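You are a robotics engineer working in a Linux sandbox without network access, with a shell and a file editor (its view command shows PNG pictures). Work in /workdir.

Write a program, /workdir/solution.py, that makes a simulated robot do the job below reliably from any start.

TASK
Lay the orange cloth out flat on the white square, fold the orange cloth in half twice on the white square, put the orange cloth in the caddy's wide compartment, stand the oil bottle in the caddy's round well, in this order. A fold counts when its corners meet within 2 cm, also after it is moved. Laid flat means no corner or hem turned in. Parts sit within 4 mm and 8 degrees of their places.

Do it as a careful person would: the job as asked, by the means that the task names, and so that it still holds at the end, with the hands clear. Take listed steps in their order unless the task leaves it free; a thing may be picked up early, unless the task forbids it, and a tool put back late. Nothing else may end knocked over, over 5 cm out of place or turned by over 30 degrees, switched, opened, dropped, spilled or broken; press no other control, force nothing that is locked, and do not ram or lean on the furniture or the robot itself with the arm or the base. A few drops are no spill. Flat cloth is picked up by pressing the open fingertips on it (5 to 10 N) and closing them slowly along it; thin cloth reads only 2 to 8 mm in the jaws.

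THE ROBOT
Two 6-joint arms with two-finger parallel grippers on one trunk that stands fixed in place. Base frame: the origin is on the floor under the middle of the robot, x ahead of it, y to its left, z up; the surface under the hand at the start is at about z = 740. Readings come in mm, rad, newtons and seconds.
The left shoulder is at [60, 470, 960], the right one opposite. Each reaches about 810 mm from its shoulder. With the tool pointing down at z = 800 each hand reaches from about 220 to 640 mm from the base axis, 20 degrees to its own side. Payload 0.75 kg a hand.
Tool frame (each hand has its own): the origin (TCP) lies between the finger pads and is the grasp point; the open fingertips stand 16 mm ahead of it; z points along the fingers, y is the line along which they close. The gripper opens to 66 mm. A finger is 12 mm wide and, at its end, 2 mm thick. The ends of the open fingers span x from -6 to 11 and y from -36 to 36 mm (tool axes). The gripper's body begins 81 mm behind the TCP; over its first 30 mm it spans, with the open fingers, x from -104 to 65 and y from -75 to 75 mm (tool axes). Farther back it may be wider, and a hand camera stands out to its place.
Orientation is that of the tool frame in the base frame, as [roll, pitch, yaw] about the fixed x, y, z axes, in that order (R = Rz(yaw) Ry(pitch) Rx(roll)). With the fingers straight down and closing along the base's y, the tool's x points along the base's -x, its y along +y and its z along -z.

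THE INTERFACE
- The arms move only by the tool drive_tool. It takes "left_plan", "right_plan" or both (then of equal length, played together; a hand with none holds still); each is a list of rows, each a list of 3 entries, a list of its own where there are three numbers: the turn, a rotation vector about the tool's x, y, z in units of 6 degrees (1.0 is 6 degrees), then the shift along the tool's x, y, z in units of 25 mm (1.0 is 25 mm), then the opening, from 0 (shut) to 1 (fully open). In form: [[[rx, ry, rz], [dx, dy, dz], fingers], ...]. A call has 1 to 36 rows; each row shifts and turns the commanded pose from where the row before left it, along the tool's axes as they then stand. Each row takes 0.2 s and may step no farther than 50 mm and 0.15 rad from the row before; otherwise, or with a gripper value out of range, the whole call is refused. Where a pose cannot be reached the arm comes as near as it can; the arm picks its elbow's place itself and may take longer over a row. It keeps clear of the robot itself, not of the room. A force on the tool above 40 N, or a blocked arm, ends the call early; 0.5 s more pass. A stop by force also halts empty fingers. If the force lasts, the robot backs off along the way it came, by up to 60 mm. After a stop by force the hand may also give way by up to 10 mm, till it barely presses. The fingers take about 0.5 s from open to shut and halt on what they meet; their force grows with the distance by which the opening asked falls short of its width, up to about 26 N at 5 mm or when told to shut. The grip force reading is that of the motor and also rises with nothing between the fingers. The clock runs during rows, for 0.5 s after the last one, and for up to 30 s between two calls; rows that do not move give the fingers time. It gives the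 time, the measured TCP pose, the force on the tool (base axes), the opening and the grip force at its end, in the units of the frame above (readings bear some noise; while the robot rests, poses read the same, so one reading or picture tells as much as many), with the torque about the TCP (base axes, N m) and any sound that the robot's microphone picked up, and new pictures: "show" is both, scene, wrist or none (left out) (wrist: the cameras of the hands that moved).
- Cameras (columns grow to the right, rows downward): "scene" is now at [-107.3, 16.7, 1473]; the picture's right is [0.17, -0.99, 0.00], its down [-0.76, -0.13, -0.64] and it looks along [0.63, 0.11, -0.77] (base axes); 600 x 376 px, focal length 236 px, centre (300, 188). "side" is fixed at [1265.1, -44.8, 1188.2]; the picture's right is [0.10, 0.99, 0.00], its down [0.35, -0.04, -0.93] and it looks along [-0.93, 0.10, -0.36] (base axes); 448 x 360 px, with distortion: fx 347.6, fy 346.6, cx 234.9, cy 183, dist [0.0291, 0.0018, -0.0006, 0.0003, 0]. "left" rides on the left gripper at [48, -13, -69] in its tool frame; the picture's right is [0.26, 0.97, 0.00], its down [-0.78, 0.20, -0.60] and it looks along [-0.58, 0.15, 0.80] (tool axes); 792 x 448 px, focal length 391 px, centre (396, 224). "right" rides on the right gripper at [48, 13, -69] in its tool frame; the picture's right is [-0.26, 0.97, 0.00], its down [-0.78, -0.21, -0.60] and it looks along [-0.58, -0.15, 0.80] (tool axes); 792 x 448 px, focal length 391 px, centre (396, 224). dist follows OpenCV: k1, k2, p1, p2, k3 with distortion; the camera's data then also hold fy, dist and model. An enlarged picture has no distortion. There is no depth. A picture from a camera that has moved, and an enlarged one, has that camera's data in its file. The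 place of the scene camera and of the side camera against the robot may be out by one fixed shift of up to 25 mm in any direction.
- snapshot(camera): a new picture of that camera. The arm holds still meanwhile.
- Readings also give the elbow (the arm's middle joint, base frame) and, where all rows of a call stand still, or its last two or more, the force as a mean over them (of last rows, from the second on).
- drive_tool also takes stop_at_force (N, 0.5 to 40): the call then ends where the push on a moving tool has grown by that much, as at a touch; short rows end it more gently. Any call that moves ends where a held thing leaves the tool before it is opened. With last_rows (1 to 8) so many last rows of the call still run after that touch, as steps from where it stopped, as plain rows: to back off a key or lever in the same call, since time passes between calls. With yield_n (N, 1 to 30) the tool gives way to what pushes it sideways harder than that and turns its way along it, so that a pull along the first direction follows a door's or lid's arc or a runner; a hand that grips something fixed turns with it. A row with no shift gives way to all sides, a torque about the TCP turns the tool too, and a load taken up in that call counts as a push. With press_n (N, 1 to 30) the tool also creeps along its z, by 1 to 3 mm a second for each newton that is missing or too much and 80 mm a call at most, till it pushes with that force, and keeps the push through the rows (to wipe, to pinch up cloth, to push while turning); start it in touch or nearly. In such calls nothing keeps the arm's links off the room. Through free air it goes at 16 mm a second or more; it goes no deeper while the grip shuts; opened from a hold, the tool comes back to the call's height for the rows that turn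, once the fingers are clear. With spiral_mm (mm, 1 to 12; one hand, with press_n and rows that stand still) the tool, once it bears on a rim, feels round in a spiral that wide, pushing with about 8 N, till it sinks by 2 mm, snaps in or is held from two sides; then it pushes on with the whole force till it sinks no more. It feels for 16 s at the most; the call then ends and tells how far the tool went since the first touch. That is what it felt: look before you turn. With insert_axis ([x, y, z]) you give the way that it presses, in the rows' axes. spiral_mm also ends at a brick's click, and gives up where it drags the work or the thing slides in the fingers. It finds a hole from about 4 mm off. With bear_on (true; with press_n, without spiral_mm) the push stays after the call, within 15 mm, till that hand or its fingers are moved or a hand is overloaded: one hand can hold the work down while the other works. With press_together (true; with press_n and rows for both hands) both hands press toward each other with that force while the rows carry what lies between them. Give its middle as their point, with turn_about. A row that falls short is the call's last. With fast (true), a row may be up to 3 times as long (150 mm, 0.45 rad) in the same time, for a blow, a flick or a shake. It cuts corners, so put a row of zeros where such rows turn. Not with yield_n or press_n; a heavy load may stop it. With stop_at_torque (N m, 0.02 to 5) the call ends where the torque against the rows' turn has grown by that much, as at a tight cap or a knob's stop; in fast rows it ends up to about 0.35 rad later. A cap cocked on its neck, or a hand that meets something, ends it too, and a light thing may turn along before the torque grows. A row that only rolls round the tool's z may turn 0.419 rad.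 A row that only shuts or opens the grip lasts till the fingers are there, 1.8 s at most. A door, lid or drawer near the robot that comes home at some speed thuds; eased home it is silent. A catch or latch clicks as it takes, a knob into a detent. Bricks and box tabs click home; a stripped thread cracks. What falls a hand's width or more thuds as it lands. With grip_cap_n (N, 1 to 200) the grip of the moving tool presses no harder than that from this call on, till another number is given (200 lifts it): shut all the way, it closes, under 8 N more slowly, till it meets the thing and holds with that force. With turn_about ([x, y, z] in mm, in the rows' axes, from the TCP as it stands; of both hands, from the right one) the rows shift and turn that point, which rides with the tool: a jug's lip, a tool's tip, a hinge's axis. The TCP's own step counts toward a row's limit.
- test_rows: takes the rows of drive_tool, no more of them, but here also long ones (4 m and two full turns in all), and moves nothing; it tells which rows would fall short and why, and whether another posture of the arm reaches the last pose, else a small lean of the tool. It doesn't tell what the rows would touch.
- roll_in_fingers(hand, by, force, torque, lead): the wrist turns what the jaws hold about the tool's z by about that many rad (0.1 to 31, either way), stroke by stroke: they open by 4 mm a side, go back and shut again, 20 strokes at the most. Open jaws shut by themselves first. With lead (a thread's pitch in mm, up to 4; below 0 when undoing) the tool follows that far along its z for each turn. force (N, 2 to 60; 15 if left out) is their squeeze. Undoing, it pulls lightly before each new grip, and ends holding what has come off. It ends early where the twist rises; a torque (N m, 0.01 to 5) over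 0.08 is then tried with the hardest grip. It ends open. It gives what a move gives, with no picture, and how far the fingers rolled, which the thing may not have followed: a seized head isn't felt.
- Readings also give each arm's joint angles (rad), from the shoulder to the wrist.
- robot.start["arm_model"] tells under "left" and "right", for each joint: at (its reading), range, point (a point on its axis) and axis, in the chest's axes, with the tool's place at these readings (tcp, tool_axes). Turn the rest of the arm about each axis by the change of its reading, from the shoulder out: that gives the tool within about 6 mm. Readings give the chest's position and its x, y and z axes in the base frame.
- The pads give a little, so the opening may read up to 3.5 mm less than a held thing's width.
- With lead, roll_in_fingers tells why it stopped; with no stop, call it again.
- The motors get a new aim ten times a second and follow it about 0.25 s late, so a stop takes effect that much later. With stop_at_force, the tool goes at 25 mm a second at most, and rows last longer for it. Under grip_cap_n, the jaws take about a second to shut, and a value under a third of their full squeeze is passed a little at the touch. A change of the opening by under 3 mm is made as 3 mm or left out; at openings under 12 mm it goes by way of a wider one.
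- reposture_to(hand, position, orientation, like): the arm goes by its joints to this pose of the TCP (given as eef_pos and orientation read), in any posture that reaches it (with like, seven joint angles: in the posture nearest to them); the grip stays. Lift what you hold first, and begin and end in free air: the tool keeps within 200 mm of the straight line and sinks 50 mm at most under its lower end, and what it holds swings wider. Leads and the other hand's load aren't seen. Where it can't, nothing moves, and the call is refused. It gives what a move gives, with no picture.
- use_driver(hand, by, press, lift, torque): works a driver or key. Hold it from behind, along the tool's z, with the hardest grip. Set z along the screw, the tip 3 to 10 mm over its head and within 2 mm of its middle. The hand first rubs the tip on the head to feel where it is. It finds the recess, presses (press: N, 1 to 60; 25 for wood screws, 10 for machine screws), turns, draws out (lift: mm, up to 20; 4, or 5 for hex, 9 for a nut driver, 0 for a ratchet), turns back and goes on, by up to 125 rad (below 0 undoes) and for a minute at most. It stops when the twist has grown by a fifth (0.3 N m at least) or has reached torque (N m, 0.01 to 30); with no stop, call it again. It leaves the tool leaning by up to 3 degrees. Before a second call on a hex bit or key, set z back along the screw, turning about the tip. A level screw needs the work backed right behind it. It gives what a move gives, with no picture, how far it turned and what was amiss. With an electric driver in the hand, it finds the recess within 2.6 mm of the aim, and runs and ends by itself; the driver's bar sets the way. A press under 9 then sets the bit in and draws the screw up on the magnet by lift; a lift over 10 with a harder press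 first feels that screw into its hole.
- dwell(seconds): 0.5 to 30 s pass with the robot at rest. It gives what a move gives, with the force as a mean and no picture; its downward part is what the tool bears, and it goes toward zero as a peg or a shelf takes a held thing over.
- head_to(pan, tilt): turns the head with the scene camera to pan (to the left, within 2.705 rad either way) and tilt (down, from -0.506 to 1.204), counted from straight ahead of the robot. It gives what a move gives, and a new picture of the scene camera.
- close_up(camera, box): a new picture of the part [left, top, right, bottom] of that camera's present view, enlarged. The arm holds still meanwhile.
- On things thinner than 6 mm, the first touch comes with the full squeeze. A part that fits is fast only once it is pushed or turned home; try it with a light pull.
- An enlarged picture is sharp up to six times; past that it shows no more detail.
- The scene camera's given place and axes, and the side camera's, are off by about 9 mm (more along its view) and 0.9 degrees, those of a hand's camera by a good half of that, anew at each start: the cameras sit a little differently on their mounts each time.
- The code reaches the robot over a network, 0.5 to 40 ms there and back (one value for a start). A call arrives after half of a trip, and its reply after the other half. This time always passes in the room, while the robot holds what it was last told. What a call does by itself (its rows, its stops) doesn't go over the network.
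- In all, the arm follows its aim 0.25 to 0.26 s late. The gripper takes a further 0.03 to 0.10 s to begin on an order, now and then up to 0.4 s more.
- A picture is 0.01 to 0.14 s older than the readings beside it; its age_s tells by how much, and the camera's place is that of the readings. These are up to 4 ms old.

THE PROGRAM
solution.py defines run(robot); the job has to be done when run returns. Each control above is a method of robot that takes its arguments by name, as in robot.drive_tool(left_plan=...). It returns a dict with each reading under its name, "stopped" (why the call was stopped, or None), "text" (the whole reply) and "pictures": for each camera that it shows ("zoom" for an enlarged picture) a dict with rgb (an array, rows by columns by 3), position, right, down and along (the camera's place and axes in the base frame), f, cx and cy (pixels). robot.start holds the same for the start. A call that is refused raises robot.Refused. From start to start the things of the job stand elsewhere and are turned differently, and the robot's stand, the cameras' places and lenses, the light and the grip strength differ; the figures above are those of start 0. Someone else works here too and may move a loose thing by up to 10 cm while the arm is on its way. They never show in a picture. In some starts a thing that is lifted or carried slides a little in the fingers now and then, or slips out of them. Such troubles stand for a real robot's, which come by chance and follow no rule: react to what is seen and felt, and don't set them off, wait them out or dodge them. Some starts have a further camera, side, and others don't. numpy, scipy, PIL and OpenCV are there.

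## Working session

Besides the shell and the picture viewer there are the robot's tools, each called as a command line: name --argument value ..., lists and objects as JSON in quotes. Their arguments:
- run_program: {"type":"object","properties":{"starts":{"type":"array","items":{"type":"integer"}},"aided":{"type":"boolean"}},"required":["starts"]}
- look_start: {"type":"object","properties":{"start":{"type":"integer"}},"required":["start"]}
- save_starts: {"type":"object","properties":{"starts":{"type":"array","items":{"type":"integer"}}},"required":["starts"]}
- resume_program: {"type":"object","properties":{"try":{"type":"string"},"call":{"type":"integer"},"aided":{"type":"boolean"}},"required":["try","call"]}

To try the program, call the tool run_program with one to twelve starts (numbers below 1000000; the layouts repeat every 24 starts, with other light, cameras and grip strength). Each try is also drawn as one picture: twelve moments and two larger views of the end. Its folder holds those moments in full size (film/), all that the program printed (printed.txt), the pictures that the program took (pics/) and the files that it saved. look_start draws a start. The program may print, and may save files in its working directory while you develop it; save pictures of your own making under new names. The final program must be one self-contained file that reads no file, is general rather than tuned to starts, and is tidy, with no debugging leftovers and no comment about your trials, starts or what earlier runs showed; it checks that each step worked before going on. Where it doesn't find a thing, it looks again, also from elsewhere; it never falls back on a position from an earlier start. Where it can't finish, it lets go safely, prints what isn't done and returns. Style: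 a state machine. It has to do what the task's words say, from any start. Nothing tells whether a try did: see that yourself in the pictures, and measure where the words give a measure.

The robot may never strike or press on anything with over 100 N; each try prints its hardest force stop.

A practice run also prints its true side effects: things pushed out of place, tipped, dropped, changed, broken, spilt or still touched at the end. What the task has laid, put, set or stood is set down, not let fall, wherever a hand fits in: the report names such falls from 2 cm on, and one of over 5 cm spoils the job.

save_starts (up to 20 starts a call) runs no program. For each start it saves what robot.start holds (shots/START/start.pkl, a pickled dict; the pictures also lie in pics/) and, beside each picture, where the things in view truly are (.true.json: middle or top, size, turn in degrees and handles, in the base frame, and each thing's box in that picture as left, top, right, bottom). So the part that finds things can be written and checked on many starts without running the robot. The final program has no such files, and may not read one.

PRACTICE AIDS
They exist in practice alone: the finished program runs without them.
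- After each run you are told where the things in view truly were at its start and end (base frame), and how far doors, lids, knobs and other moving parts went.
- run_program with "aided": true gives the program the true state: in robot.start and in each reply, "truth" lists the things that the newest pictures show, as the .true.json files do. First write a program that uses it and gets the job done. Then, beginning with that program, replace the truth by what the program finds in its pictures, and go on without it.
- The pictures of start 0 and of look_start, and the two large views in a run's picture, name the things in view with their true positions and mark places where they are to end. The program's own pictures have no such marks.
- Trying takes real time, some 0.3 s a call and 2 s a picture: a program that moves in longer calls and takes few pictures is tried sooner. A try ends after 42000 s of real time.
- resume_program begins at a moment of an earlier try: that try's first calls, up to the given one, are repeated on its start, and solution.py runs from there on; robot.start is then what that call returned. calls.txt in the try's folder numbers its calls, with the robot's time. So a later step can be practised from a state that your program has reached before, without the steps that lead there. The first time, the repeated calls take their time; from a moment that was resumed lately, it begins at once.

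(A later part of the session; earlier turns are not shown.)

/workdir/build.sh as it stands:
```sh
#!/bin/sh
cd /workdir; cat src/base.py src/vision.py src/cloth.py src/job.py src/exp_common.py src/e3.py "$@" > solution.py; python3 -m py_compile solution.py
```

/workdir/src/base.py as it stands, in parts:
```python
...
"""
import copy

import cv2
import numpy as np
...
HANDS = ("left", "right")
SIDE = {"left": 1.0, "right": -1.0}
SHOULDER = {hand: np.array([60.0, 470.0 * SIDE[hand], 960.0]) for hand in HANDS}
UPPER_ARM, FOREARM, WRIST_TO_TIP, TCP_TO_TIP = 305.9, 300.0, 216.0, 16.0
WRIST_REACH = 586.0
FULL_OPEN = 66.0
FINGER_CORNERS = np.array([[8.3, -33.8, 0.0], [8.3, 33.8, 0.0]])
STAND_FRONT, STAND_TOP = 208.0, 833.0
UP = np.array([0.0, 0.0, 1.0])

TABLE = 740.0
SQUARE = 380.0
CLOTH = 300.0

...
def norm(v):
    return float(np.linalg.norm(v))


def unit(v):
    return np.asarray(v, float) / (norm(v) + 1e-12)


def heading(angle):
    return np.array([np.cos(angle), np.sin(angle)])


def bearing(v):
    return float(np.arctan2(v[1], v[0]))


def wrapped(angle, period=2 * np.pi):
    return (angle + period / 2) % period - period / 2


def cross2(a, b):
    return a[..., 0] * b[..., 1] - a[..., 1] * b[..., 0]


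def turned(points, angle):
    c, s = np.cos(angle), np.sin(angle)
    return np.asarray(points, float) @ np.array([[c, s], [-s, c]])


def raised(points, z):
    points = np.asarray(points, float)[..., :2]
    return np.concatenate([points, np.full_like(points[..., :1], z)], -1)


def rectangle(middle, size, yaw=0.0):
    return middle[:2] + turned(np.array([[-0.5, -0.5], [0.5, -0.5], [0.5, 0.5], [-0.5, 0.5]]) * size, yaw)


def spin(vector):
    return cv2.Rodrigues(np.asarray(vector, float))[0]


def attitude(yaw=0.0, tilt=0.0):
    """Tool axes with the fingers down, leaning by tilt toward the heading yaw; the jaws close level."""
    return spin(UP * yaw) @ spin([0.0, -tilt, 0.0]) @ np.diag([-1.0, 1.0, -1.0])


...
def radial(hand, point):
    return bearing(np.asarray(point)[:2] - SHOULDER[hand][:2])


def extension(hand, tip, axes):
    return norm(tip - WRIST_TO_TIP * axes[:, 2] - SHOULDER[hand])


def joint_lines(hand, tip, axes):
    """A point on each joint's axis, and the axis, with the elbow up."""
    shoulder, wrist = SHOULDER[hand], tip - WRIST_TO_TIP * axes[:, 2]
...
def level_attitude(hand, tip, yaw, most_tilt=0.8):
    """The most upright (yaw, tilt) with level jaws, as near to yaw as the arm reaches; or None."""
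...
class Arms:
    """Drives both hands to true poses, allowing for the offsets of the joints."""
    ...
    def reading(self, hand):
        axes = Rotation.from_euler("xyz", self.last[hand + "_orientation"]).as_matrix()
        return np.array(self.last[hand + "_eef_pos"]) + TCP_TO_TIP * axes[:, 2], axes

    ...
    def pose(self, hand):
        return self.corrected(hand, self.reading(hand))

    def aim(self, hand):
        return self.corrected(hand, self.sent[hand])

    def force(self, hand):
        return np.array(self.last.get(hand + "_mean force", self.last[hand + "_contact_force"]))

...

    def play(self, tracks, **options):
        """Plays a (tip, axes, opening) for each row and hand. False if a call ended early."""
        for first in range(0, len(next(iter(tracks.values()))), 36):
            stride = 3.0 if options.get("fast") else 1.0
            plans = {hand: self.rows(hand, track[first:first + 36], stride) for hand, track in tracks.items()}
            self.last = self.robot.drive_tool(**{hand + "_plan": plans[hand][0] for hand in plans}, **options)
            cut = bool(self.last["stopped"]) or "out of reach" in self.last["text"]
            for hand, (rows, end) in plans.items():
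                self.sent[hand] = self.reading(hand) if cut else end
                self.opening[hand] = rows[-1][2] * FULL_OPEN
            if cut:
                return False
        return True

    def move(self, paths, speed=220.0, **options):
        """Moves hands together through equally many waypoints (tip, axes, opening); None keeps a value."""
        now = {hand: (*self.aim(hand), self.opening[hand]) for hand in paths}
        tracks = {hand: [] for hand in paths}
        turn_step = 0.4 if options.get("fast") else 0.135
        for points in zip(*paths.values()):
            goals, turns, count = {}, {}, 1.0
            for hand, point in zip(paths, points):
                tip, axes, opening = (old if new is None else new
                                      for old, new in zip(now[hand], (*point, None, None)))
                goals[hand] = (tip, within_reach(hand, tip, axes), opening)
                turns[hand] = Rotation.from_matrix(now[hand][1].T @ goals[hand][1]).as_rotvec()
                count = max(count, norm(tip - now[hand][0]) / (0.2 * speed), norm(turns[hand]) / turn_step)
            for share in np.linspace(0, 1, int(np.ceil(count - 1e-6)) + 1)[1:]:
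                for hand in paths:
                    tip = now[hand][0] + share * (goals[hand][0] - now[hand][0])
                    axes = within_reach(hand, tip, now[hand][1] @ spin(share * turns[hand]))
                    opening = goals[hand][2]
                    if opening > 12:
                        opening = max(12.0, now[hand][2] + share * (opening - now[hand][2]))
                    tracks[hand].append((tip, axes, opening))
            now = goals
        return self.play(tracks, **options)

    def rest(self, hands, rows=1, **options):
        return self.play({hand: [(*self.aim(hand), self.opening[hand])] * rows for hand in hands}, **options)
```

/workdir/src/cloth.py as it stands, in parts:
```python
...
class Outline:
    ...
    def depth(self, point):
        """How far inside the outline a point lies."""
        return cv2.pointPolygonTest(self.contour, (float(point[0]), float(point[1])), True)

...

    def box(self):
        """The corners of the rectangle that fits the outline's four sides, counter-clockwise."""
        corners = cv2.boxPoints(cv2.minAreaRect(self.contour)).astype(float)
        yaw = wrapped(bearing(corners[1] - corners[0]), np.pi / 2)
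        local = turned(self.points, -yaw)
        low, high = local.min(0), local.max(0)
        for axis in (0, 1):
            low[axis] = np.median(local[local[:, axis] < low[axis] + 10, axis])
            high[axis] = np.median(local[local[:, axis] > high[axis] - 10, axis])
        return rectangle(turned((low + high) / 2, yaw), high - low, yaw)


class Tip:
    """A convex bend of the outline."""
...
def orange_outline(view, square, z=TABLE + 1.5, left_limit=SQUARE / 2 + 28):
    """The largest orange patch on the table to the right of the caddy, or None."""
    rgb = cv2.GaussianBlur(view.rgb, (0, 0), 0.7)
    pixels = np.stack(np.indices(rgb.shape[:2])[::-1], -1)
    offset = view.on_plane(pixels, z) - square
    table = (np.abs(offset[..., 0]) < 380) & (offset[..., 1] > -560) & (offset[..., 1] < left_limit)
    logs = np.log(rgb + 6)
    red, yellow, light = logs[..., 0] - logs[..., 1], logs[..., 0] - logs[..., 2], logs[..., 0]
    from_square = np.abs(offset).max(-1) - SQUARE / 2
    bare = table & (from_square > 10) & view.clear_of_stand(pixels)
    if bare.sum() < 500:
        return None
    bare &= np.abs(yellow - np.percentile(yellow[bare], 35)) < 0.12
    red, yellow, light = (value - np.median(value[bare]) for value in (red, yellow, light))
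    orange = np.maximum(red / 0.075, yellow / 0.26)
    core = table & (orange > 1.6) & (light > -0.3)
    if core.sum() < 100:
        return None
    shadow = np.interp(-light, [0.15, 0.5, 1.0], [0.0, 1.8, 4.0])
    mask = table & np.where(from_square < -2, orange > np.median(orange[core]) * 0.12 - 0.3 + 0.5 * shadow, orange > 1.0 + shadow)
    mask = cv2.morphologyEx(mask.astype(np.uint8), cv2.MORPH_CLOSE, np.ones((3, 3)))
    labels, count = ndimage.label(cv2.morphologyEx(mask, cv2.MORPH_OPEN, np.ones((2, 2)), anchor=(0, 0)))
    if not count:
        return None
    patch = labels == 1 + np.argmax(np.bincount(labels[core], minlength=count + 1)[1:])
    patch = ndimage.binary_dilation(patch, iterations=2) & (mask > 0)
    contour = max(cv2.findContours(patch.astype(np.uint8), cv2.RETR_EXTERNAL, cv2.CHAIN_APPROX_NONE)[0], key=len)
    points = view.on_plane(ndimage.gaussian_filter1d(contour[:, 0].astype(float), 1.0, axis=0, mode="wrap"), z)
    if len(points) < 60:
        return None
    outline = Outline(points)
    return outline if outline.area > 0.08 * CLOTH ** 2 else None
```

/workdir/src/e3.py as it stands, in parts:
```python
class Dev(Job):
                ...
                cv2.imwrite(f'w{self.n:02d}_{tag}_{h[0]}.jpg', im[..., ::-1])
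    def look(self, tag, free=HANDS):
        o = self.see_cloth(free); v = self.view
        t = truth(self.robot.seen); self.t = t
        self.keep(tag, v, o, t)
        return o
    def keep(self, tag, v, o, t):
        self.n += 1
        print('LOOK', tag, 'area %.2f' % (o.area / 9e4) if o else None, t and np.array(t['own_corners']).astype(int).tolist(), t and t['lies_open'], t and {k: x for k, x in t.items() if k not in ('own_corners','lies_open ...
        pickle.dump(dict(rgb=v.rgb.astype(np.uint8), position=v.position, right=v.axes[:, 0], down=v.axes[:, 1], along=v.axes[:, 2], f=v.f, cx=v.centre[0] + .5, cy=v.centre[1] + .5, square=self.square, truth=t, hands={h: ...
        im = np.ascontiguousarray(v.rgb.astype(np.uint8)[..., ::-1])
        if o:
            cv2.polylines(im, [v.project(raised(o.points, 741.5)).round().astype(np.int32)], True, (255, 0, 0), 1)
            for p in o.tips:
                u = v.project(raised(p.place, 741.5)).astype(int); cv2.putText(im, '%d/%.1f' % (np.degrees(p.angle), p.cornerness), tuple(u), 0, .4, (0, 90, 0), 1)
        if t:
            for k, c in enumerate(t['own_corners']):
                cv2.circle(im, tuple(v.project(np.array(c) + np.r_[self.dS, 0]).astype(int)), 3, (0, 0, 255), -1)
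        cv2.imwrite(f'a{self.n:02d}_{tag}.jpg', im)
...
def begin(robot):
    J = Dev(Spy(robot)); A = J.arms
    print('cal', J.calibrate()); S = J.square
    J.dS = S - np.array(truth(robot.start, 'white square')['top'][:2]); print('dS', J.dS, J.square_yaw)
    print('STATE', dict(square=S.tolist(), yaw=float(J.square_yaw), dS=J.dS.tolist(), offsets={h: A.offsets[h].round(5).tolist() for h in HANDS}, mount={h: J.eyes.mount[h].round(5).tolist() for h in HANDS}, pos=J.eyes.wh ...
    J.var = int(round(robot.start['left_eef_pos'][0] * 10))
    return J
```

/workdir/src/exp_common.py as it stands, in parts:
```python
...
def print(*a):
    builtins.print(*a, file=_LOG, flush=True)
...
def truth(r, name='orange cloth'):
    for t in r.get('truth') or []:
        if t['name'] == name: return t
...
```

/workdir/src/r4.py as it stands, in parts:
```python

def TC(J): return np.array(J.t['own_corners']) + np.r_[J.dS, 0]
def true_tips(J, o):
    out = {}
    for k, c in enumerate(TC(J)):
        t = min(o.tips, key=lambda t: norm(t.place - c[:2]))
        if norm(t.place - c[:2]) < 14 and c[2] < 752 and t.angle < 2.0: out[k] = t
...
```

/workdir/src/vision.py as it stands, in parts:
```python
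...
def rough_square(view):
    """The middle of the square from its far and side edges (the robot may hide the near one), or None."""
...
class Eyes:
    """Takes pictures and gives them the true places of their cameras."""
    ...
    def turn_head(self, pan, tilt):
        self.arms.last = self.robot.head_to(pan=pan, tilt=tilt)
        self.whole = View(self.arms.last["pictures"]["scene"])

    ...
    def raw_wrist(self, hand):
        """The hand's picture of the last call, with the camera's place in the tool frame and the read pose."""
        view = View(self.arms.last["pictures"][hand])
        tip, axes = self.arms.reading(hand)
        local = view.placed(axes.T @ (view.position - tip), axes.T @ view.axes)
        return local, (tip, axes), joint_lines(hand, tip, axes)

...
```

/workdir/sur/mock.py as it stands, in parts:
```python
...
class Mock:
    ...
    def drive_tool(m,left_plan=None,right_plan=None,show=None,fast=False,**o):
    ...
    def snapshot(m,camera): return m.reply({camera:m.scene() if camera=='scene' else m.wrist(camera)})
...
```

View /workdir/pics/m.png

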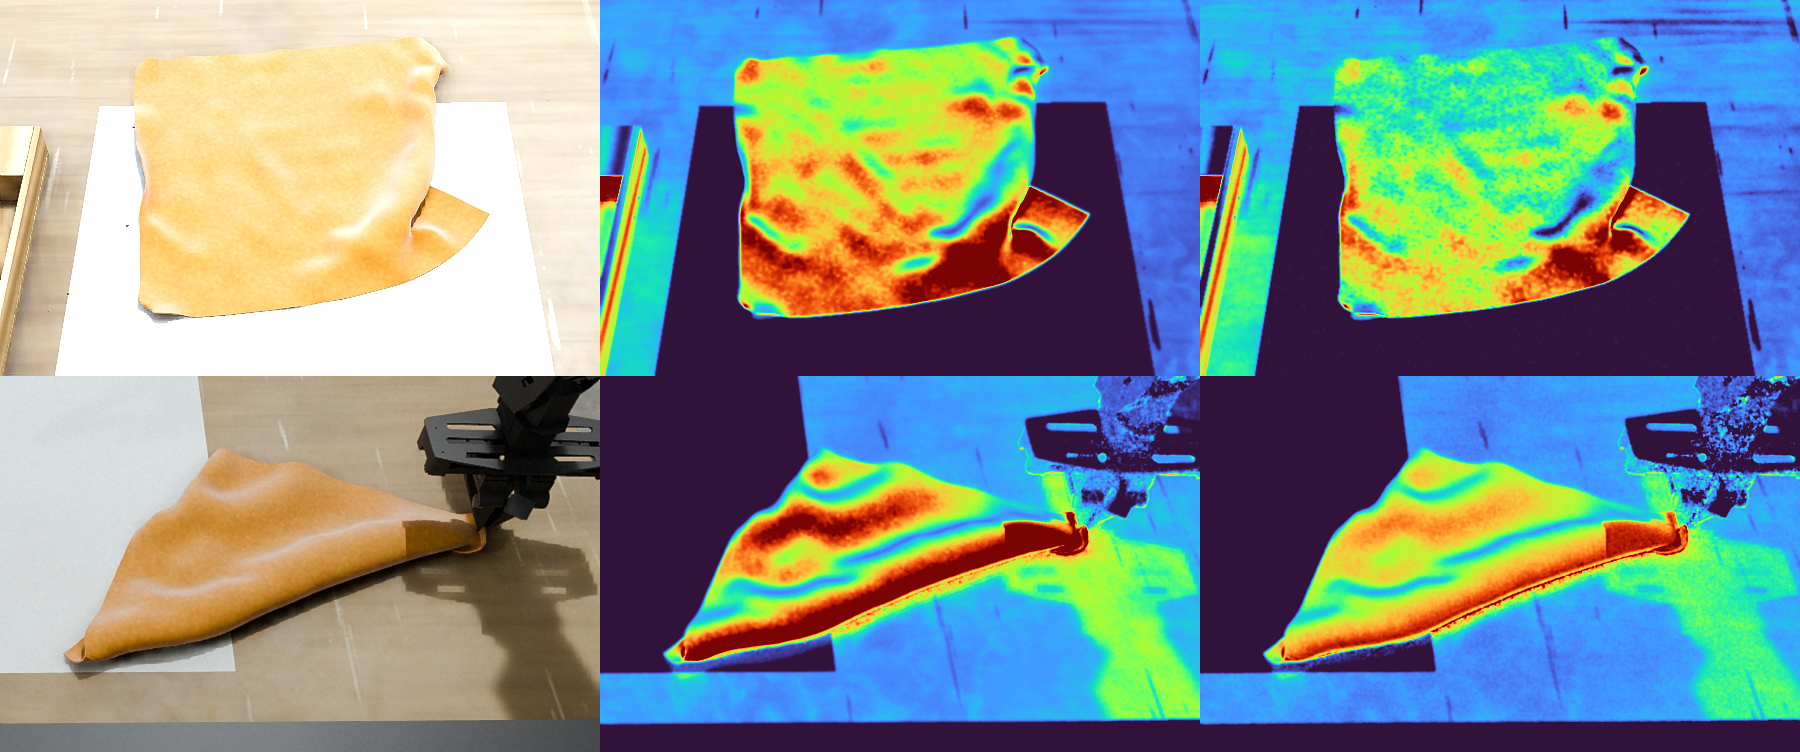

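```bash
cd /workdir && python3 - <<'E'
s=open('src/base.py').read()
s=s.replace("import copy\n","import copy\nimport re\n")
s=s.replace('''def extension(hand, tip, axes):
    return norm(tip - WRIST_TO_TIP * axes[:, 2] - SHOULDER[hand])
''','''def extension(hand, tip, axes):
    """How far the arm is stretched; low poses count for more, since the elbow stays above the shoulder."""
    wrist = tip - WRIST_TO_TIP * axes[:, 2] - SHOULDER[hand]
    from_elbow = np.hypot(max(norm(wrist[:2]) - LOWEST_ELBOW[0], 0.0), min(wrist[2] - LOWEST_ELBOW[1], 0.0))
    return max(norm(wrist), WRIST_REACH + from_elbow - (FOREARM - 8.0))
''')
s=s.replace("WRIST_REACH = 586.0\n","WRIST_REACH = 586.0\nLOWEST_ELBOW = (302.0, 47.0)\n")
a=s.index("    def play(self"); b=s.index("    def move(self")
s=s[:a]+'''    def play(self, tracks, **options):
        """Plays a (tip, axes, opening) for each row and hand. False if a force or the arm's reach cut it short."""
        stride = 3.0 if options.get("fast") else 1.0
        first = 0
        while first < len(next(iter(tracks.values()))):
            plans = {hand: self.rows(hand, track[first:first + 36], stride) for hand, track in tracks.items()}
            self.last = self.robot.drive_tool(**{hand + "_plan": plans[hand][0] for hand in plans}, **options)
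            cut = bool(self.last["stopped"]) or "out of reach" in self.last["text"]
            for hand, (rows, end) in plans.items():
                self.sent[hand] = self.reading(hand) if cut else end
                self.opening[hand] = rows[-1][2] * FULL_OPEN
            # Thin cloth that settles in the jaws reads like a slip; whether it is gone is checked by the caller.
            slip = re.search(r"row (\\d+).*left the tool", self.last["stopped"] or "")
            if cut and not slip:
                return False
            first += int(slip.group(1)) if slip else 36
        return True

'''+s[b:]
open('src/base.py','w').write(s)

s=open('src/cloth.py').read()
s=s.replace("    def box(self):",'''    def farthest(self, scores):
        """The tip at the point with the highest score, or a blunt stand-in for one."""
        place = self.points[np.argmax(scores)]
        near = [tip for tip in self.tips if norm(tip.place - place) < 14]
        return max(near, key=lambda tip: tip.cornerness) if near else Tip(place, unit(self.middle - place), 2.4, (0, 0), 10.0)

    def four_tips(self):
        """The tips in the corners of the enclosing rectangle, counter-clockwise."""
        corners = cv2.boxPoints(cv2.minAreaRect(self.contour))
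        yaw = bearing(corners[1] - corners[0])
        return [self.farthest(self.points @ heading(yaw + (k + 0.5) * np.pi / 2)) for k in range(4)]

    def box(self):''')
s=s.replace("(np.abs(offset[..., 0]) < 380) & (offset[..., 1] > -560)","(offset[..., 0] > -TABLE_FRONT - 12) & (offset[..., 0] < 380) & (offset[..., 1] > -TABLE_RIGHT - 5)")
s=s.replace("(orange > 1.6)","(orange > 1.3)")
s=s.replace('''    mask = table & np.where(from_square < -2, orange > np.median(orange[core]) * 0.12 - 0.3 + 0.5 * shadow, orange > 1.0 + shadow)
''','''    level = np.median(orange[core])
    mask = table & (orange > np.where(from_square < -2, 0.12 * level - 0.3 + 0.5 * shadow, min(1.0, 0.38 * level) + shadow))
''')
s=s.replace('''    patch = ndimage.binary_dilation(patch, iterations=2) & (mask > 0)
    contour = max(cv2.findContours(patch.astype(np.uint8),''','''    patch = (ndimage.binary_dilation(patch, iterations=2) & (mask > 0)).astype(np.uint8)
    patch = cv2.morphologyEx(patch, cv2.MORPH_CLOSE, cv2.getStructuringElement(cv2.MORPH_ELLIPSE, (13, 13)))
    contour = max(cv2.findContours(patch,''')
open('src/cloth.py','w').write(s)
s=open('src/base.py').read()
s=s.replace("TABLE = 740.0\n","TABLE = 740.0\nTABLE_FRONT, TABLE_RIGHT = 300.0, 550.0  # from the middle of the white square\n")
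open('src/base.py','w').write(s)
E
cat > src/job.py <<'E'


# ---------------------------------------------------------------- handling cloth

class Pinch:
    """Where a hand is to pinch: the outer finger's spot, the way from it to the inner finger, and the opening."""

    def __init__(self, hand, outer, inward, opening=44.0, floor=TABLE):
        self.hand, self.opening, self.floor = hand, opening, floor
        self.middle = outer + unit(inward) * opening / 2
        self.shift, self.roll, self.press = 1.0, 0.0, 5.0
        outward = heading(radial(hand, self.middle))
        utmost = self.middle + outward * (12.0 + max(0.0, outward @ unit(inward)) * opening / 2)
        self.stance = level_attitude(hand, raised(utmost, floor), bearing(inward) + np.pi / 2)
        if self.middle[0] < 245.0 + 0.1 * abs(self.middle[1] - SHOULDER[hand][1]) - 30:
            self.stance = None
        if self.stance:
            self.yaw, self.tilt = self.stance
            self.axes = attitude(self.yaw, self.tilt)
            self.line = self.axes[:2, 1] * np.sign(self.axes[:2, 1] @ inward)
            self.askew = float(np.arccos(np.clip(self.line @ unit(inward), -1, 1)))

    @classmethod
    def at_tip(cls, hand, tip, inset=5.0, opening=44.0):
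        """Across a tip, along its middle line."""
        return cls(hand, tip.place + inset * tip.inward, tip.inward, opening)

    def touch(self):
        """The tool's tip when the fingers touch down."""
        pad = min(9.0, 2.5 + 20 * self.tilt)
        return raised(self.middle - pad * self.axes[:2, 0], self.floor + 0.5 + 9.0 * np.sin(self.tilt))

    def hold(self):
        """The spot where the cloth leaves the shut jaws."""
        return self.middle + self.line * self.opening / 2


class Handler:
    """The hands' moves with the cloth."""

    def __init__(self, arms):
        self.arms = arms

    def touch_down(self, spots, press):
        """From just above, brings each tip to its spot and aims so much deeper. Gives the aims."""
        arms = self.arms
        aims = {}
        for hand, spot in spots.items():
            lag = np.clip(arms.aim(hand)[0] - arms.pose(hand)[0], -12, 12)
            aims[hand] = spot + lag - press[hand] * arms.aim(hand)[1][2, 2] ** 2 * UP
        arms.move({hand: [(aims[hand],)] for hand in aims}, speed=45)
        return aims

    def pinch(self, pinches, rows=6):
        """Presses the open fingertips on the cloth and shuts them. True if every hand then holds some."""
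        arms = self.arms
        touch = {p.hand: p.touch() for p in pinches}
        axes = {p.hand: spin(p.roll * np.cross(UP, raised(p.line, 0))) @ p.axes for p in pinches}
        arms.move({p.hand: [(touch[p.hand] + 100 * UP, axes[p.hand], p.opening), (touch[p.hand] + 12 * UP,)] for p in pinches})
        down = self.touch_down(touch, {p.hand: p.press for p in pinches})
        self.note('down', touch, True)
        arms.play({p.hand: [(down[p.hand] + raised(p.line, 0) * p.shift * (p.opening - width) / 2, axes[p.hand], width)
                            for width in (*np.linspace(p.opening, 13.0, rows + 1)[1:], 0.0, 0.0)] for p in pinches})
        self.note('shut', touch, True)
        return self.holding(touch)

    def holding(self, hands):
        return all(self.arms.width(hand) > 0.25 for hand in hands)

    def release(self, hands, opening=34.0):
        arms = self.arms
        arms.move({hand: [(None, None, opening), (None,), (arms.aim(hand)[0] + 50 * UP,)] for hand in hands}, speed=120)

    @staticmethod
    def trail(length, travel, slack=20.0):
        """(distance, height) of a hand that lays hanging cloth down: level at first, so that its end trails."""
        return [(0.0, length + slack), (travel - length + 15 + slack, length - 25 - slack), (travel - 25, 18.0), (travel, 6.0)]

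    def lay_kite(self, start, end):
        """Hangs the cloth from the right hand and draws it out on the table."""
        tip, _ = self.arms.aim("right")
        path = [(tip + 100 * UP,), (raised((tip[:2] + start) / 2, TABLE + 380), attitude())]
        self.arms.move({"right": path + [(raised(start, TABLE + 445), attitude())]})
        self.arms.move({"right": [(raised(start + gone * unit(end - start), TABLE + height), attitude())
                                  for gone, height in self.trail(392.0, norm(end - start), 32.0)]}, speed=200)

    def spread(self, start, span, length):
        """Lifts the cloth by both hands and stretches it along y, over start."""
        arms = self.arms
        tips = {hand: arms.pose(hand)[0][:2] for hand in HANDS}
        middle, line = (tips["left"] + tips["right"]) / 2, tips["left"] - tips["right"]
        slack = max(min(norm(line), span) - 25.0, min(norm(line), 200.0))
        paths = {}
        for hand in HANDS:
            yaw = wrapped(bearing(arms.aim(hand)[1][:2, 1]) - np.pi / 2)
            paths[hand] = [(raised(middle + SIDE[hand] * slack / 2 * unit(line), TABLE + 50),)]
            for share, width in ((0.33, slack), (0.66, slack), (1.0, slack), (1.0, span)):
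                across = heading(bearing(line) + share * wrapped(np.pi / 2 - bearing(line)))
                place = middle + share * (start - middle) + SIDE[hand] * width / 2 * across
                paths[hand].append((raised(place, TABLE + 50 + min(1.0, 1.3 * share) * (length - 15)),
                                    attitude((1 - share) * yaw)))
        arms.move(paths)

    def lay_sheet(self, start, end, span, length):
        way = unit(end - start)
        self.arms.move({hand: [(raised(start + gone * way + [0, SIDE[hand] * span / 2], TABLE + height), attitude())
                               for gone, height in self.trail(length, norm(end - start))]
                        for hand in HANDS}, speed=200)


# ---------------------------------------------------------------- the job

class Job:
    def __init__(self, robot):
        self.robot = robot
        self.arms = Arms(robot)
        self.eyes = Eyes(robot, self.arms)
        self.handler = Handler(self.arms)
        self.square, self.square_yaw = None, 0.0
        self.cloth = None
        self.just_held = []
        self.random = np.random.default_rng(0)

    # ------------------------------------------------------------ moving about and looking

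    def park(self, hands=HANDS, wide=True):
        """Lifts the hands and takes them to the sides, out of the scene camera's way."""
        paths = {}
        for hand in hands:
            tip, axes = self.arms.aim(hand)
            place = np.array([340.0, 470.0 * SIDE[hand], 1010.0])
            if not wide:
                place = np.array([np.clip(tip[0], 330.0, 520.0), self.square[1] + 235.0 * SIDE[hand], 900.0])
                place[1] = SIDE[hand] * max(SIDE[hand] * place[1], 190.0)
            if norm(tip - place) > 30:
                paths[hand] = [(raised(tip, max(tip[2], 860.0)), axes), (place, attitude(), 44.0)]
        if paths:
            self.arms.move(paths, speed=240)

    def calibrate(self):
        self.park()
        self.eyes.turn_head(0.0, 0.85)
        middle = rough_square(self.eyes.scene(raised(rectangle(np.array([520.0, 20.0]), (680, 800)), TABLE)))
        if middle is None:
            return False
        scene = self.eyes.scene(raised(rectangle(middle, SQUARE + 130), TABLE))
        shots = {hand: [] for hand in HANDS}
        for around, distance, height in ((1.6, 370, 260), (2.4, 270, 330), (1.4, 250, 280), (1.8, 220, 180)):
            paths = {}
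            for hand in HANDS:
                tip = raised(middle + distance * heading(SIDE[hand] * around), TABLE + height)
                tip[0] = np.clip(tip[0], 290.0, 560.0)
                toward = middle - tip[:2]
                paths[hand] = [(tip, attitude(bearing(toward), np.arctan2(norm(toward), height) - 0.42), FULL_OPEN)]
            self.arms.move(paths, speed=240)
            self.arms.rest(HANDS, show="wrist")
            for hand in HANDS:
                shots[hand].append(self.eyes.raw_wrist(hand))
        result = self.eyes.calibrate(middle, scene, shots)
        if result:
            self.square, self.square_yaw = result
        return bool(result)

    def see_cloth(self):
        zone = rectangle(self.square + [0, -170], (680, 820))
        outline = orange_outline(self.eyes.scene(raised(zone, TABLE)), self.square)
        if outline is not None:
            low, high = outline.points.min(0), outline.points.max(0)
            zone = rectangle((low + high) / 2, np.maximum(high - low + 70, (200, 460)))
            self.view = self.eyes.scene(raised(zone, TABLE))
            outline = orange_outline(self.view, self.square) or outline
        self.cloth = outline
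        return outline

    def on_table(self, pinch):
        offset = pinch.middle - self.square
        return bool(pinch.stance) and offset[0] > 18 - TABLE_FRONT and offset[1] > 18 - TABLE_RIGHT

    def lay_lane(self, away):
        """Where the middle between the hands starts and ends when they lay the open cloth down."""
        x, y = self.square
        if away:
            end = np.clip(x + 150, 630.0, 715.0)
            return np.array([max(end - 400, 260.0, x - TABLE_FRONT + 20), y]), np.array([end, y])
        end = max(np.clip(x - 150, 270.0, 335.0), x - TABLE_FRONT + 45)
        return np.array([min(end + 400, 690.0), y]), np.array([end, y])

    # ------------------------------------------------------------ states that lay the cloth flat

    def survey(self):
        cloth = self.see_cloth()
        if cloth.area > 0.7 * CLOTH ** 2:
            return self.take_hem
        return self.take_tip

    def take_tip(self):
        """The right hand takes the likeliest corner and draws the cloth out by it."""
        self.park()
        cloth = self.see_cloth()
        choices = [((0.15 + tip.cornerness) * norm(tip.place - cloth.middle) * self.random.uniform(0.8, 1.0),
                    Pinch.at_tip("right", tip)) for tip in cloth.tips]
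        choices.append((0.0, Pinch("right", cloth.middle, heading(np.pi / 2))))
        choices = [(value * (1 - 0.6 * pinch.tilt), pinch) for value, pinch in choices if self.on_table(pinch)]
        if not self.handler.pinch([max(choices, key=lambda choice: choice[0])[1]]):
            self.handler.release(["right"])
            return self.take_tip
        start = np.array([max(335.0, self.square[0] - 225), min(self.square[1] + 160, 175.0)])
        self.handler.lay_kite(start, start + 540 * heading(-1.36))
        return self.take_tail

    def take_tail(self):
        """The left hand takes the hem near the far end; stretched between the hands, the cloth hangs as a triangle."""
        cloth = self.see_cloth()
        anchor = self.arms.pose("right")[0][:2]
        reaches = np.linalg.norm(cloth.points - anchor, axis=1)
        choices = []
        if self.handler.holding(["right"]) and reaches.max() > 335 and reaches.min() < 60:
            for way in (1, -1):
                before, spot, after = cloth.points[(np.argmax(reaches) + way * 42 + np.array([-8, 0, 8])) % len(reaches)]
                inward = turned(unit(after - before), np.pi / 2)
                pinch = Pinch("left", spot + 3 * inward, inward)
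                if self.on_table(pinch):
                    choices.append((cloth.depth(spot + 45 * inward) - 30 * pinch.tilt + self.random.uniform(0, 15), pinch))
        if not choices:
            self.handler.release(["right"])
            return self.take_tip
        pinch = max(choices, key=lambda choice: choice[0])[1]
        if not self.handler.pinch([pinch]):
            self.handler.release(["left"])
            self.park(["left"], wide=False)
            return self.take_tail
        span = norm(pinch.hold() - anchor)
        start = np.array([max(280.0, self.square[0] - 270), min(self.square[1] + 130, 175.0) - span / 2])
        self.handler.spread(start, span, 245.0)
        self.handler.lay_sheet(start, start + [340, 0], span, 240.0)
        self.handler.release(["left"])
        return self.take_apex

    def take_apex(self):
        """The triangle's apex is a neighbour of the held corner; by these two the cloth hangs open."""
        self.park(["left"], wide=False)
        cloth = self.see_cloth()
        anchor = self.arms.pose("right")[0][:2]
        apex = cloth.farthest(cloth.points @ heading(np.pi + 0.25))
        pinch = Pinch.at_tip("left", apex)
        if not (self.handler.holding(["right"]) and self.on_table(pinch) and 215 < norm(apex.place - anchor) < 320):
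            self.handler.release(["right"])
            return self.take_tip
        if not self.handler.pinch([pinch]):
            self.handler.release(["left"])
            return self.take_apex
        return self.lay_open(norm(pinch.hold() - anchor), self.square[0] < 480)

    def hem_choices(self):
        tips = self.cloth.four_tips()
        choices = []
        for pair in zip(tips, tips[1:] + tips[:1]):
            left, right = sorted(pair, key=lambda tip: -tip.place[1])
            line = left.place - right.place
            pinches = [Pinch.at_tip("left", left), Pinch.at_tip("right", right)]
            if all(map(self.on_table, pinches)) and 210 < norm(line) < 340 and unit(line)[1] > 0.3:
                again = sum(norm(tip.place - spot) < 70 for tip in pair for spot in self.just_held)
                value = sum(tip.cornerness for tip in pair) - 0.5 * again - 0.5 * sum(p.tilt for p in pinches)
                choices.append((value + unit(line)[1] + self.random.uniform(0, 0.3), left, right, pinches))
        return sorted(choices, key=lambda choice: -choice[0])

    def take_hem(self):
        """Both hands take two corners of the roughly spread cloth and lay it anew."""
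        choices = self.hem_choices()
        if not choices:
            return self.take_tip
        _, left, right, pinches = choices[0]
        if not self.handler.pinch(pinches):
            self.handler.release(HANDS)
            self.park(wide=False)
            return self.survey
        away = cross2(left.place - right.place, self.cloth.middle - right.place) > 0
        return self.lay_open(norm(pinches[0].hold() - pinches[1].hold()), away)

    def lay_open(self, span, away):
        start, end = self.lay_lane(away)
        self.handler.spread(start, span, 280.0)
        self.handler.lay_sheet(start, end, span, 275.0)
        self.just_held = [self.arms.pose(hand)[0][:2] for hand in HANDS]
        self.handler.release(HANDS)
        self.park(wide=False)
        return self.survey
E
python3 - <<'E'
s=open('/workdir/src/e3.py').read()
a=s.index("    def look(self"); b=s.index("    def keep(")
s=s[:a]+'''    tag = ''
    def __init__(self, robot):
        super().__init__(robot); self.handler.note = self.note
    def see_cloth(self):
        o = super().see_cloth(); self.t = truth(self.robot.seen)
        self.keep(self.tag, self.view, o, self.t)
        return o
'''+s[b:]
s=s.replace("    J.var = int(round(robot.start['left_eef_pos'][0] * 10))\n","    J.var = int(round(robot.start['left_eef_pos'][0] * 10)); J.rng = np.random.default_rng(J.var)\n")
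s+='''
def TC(J): return np.array(J.t['own_corners']) + np.r_[J.dS, 0]
def step(J, state):
    J.tag = state.__name__; print('##', J.tag, J.arms.last['time_s']); return state()
'''
open('/workdir/src/e3.py','w').write(s)
E
cat > src/r5.py <<'E'
import json
def trial(J, left, right):
    A, H, g = J.arms, J.handler, J.rng; C0 = TC(J); tips = dict(left=left, right=right)
    t = unit(left.place - right.place); n = turned(t, np.pi / 2); n *= np.sign(n @ (J.cloth.middle - left.place))
    rows = int(g.choice([3, 10])); stretch = float(g.choice([-10, 4, 18])); un = int(g.choice(2)); P = {}; R = {}
    for h in HANDS:
        along = -SIDE[h] * t; c = tips[h].place
        r = R[h] = dict(h=h, rows=rows, stretch=stretch, un=un, geo=str(g.choice(['tip', 'hem', 'norm'])), op=float(g.choice([30, 44, 58])), inset=float(g.choice([-5, 7])), shift=float(g.choice([1, 0, -1])), roll=float(g.choice([-3, 0, 3])), press=float(g.choice([3, 9])))
        u, side = dict(tip=(unit(along + n), 0 * n), hem=(along, 9 * n), norm=(n, 10 * along))[r['geo']]
        p = P[h] = Pinch(h, c + r['inset'] * u + side, u, r['op'])
        if not p.stance: return False
        p.shift, p.roll, p.press = r['shift'], np.radians(r['roll']), r['press']; r.update(tilt=p.tilt, askew=p.askew, k=int(np.argmin(np.linalg.norm(C0[:, :2] - c, axis=1))), x=c[0])
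    def note(tag, touch, pic):
        for h in HANDS:
            R[h][tag + '_w'] = A.width(h); R[h][tag + '_F'] = A.force(h)[2]; d = A.pose(h)[0] - touch[h]
            R[h][tag + '_off'] = [d[:2] @ P[h].line, d[2]]; y = A.pose(h)[1][:, 1]; R[h][tag + '_roll'] = -np.degrees(y[2]) * np.sign(y[:2] @ P[h].line)
        if tag == 'down' and g.random() < .3: J.pics = True; J.note(tag, touch, True); J.pics = False
    H.note = note; H.pinch(list(P.values()), rows); H.note = J.note
    at = {h: A.pose(h)[0][:2] for h in HANDS}
    A.move({h: [(raised(at[h] - SIDE[h] * 8 * t + 8 * n, TABLE + 55),)] for h in HANDS})
    C = np.array(truth(J.robot.snapshot(camera='scene'))['own_corners'])
    for h in HANDS: R[h].update(lift_w=A.width(h), lift_z=C[R[h]['k'], 2] - TABLE)
    goal = {h: P[h].hold() + SIDE[h] * stretch / 2 * t - 6 * n for h in HANDS}
    A.move({h: [(raised(goal[h], TABLE + 45),)] for h in HANDS})
    C = np.array(truth(J.robot.snapshot(camera='scene'))['own_corners']); span = norm(A.pose('left')[0] - A.pose('right')[0]) - norm(P['left'].hold() - P['right'].hold())
    for h in HANDS: R[h].update(str_w=A.width(h), str_z=C[R[h]['k'], 2] - TABLE, span=span)
    A.move({h: [(raised(goal[h] - 6 * n, TABLE + 10 + 9 * np.sin(P[h].tilt)),)] for h in HANDS})
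    if un:
        down = H.touch_down({h: raised(A.pose(h)[0], P[h].touch()[2]) for h in HANDS}, dict(left=4, right=4))
        A.play({h: [(down[h] - raised(P[h].line, 0) * w / 2, A.aim(h)[1], w) for w in np.linspace(12, min(66, P[h].opening + 8), 5)] + [(down[h] - raised(P[h].line, 0) * P[h].opening / 2 + 30 * UP, A.aim(h)[1], min(66, P[h].opening + 8))] for h in HANDS})
    else: H.release(HANDS)
    J.park(wide=False); J.tag = 'trial'; o = J.see_cloth(); C = TC(J)
    for h in HANDS:
        k = R[h]['k']; d = [norm(C[k] - C[(k + j) % 4]) for j in (1, 2, 3)]; d0 = [norm(C0[k] - C0[(k + j) % 4]) for j in (1, 2, 3)]
        R[h].update(end_z=C[k, 2] - TABLE, diag=d[1], diag0=d0[1], n=J.n)
        print('TRIAL', json.dumps({k: (np.round(v, 2).tolist() if not isinstance(v, str) else v) for k, v in R[h].items()}))
    return True

def run(robot):
    J = begin(robot); A = J.arms; state = J.take_tip; J.tag = 'start'
    while A.last['time_s'] < 235:
        if state == J.take_hem:
            C = TC(J); ok = lambda t: np.linalg.norm(C - raised(t.place, 741), axis=1).min() < 12
            ch = [c for c in J.hem_choices() if ok(c[1]) and ok(c[2]) and norm(c[1].place - c[2].place) > 283]
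            if ch and trial(J, *ch[J.rng.integers(len(ch))][1:3]): continue
        state = step(J, state)
    J.handler.release(HANDS)
E
./build.sh src/r5.py; cd sur; (python3 mock.py 0 2>&1 | tail -8) & (python3 mock.py 4 2>&1 | tail -8); wait; for k in 0 4; do grep -h "^##\|LOOK" out$k/log.txt | awk '/^##/{printf "%s ",$2} /^LOOK/{printf "(%s) ",$4}'; echo; done; grep -h TRIAL out0/log.txt | head -2
```

```text
done 0 248.89999999999546 97
done 4 250.79999999999544 98
take_tip (0.30) take_tail (0.44) take_tip (0.44) take_tail (0.58) take_apex (0.62) survey (0.79) take_hem survey (0.71) take_hem survey (0.78) take_hem survey (0.67) take_tip (0.67) take_tail (0.35) take_tip (0.35) take_tail (0.40) take_tip (0.40) take_tail (0.55) take_tip (0.55) take_tail (0.38) take_apex (0.51) take_tip (0.52) take_tail (0.36) take_tip (0.37) 
take_tip (0.32) take_tail (0.36) take_tip (0.37) take_tail (0.30) take_tip (0.33) take_tail (0.42) take_tip (0.45) take_tail (0.30) take_tip (0.31) take_tail (0.22) take_tip (0.24) take_tail (0.27) take_tip (0.28) take_tail (0.33) take_tip (0.34) take_tail (0.34) take_tip (0.34) take_tail (0.47) take_tip (0.47) take_tail (0.37) take_tip (0.39) take_tail (0.42) take_tip (0.45) take_tail (0.38) take_apex (0.57) 
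```

```bash
cd /workdir; ls; wc -l src/*.py; cat build.sh
```

```text
__pycache__
an1.py
an2.py
an3.py
an4.py
an5.py
an6.py
an7.py
build.sh
mont.py
ms.sh
pics
runs
shots
solution.py
src
start0
sur
vz.py
  235 src/base.py
  125 src/cloth.py
   19 src/e1.py
   36 src/e2.py
   62 src/e3.py
   25 src/exp_common.py
  287 src/job.py
   63 src/r3.py
   85 src/r4.py
   47 src/r5.py
  231 src/vision.py
 1215 total
#!/bin/sh
cd /workdir; cat src/base.py src/vision.py src/cloth.py src/job.py src/exp_common.py src/e3.py "$@" > solution.py; python3 -m py_compile solution.py
```

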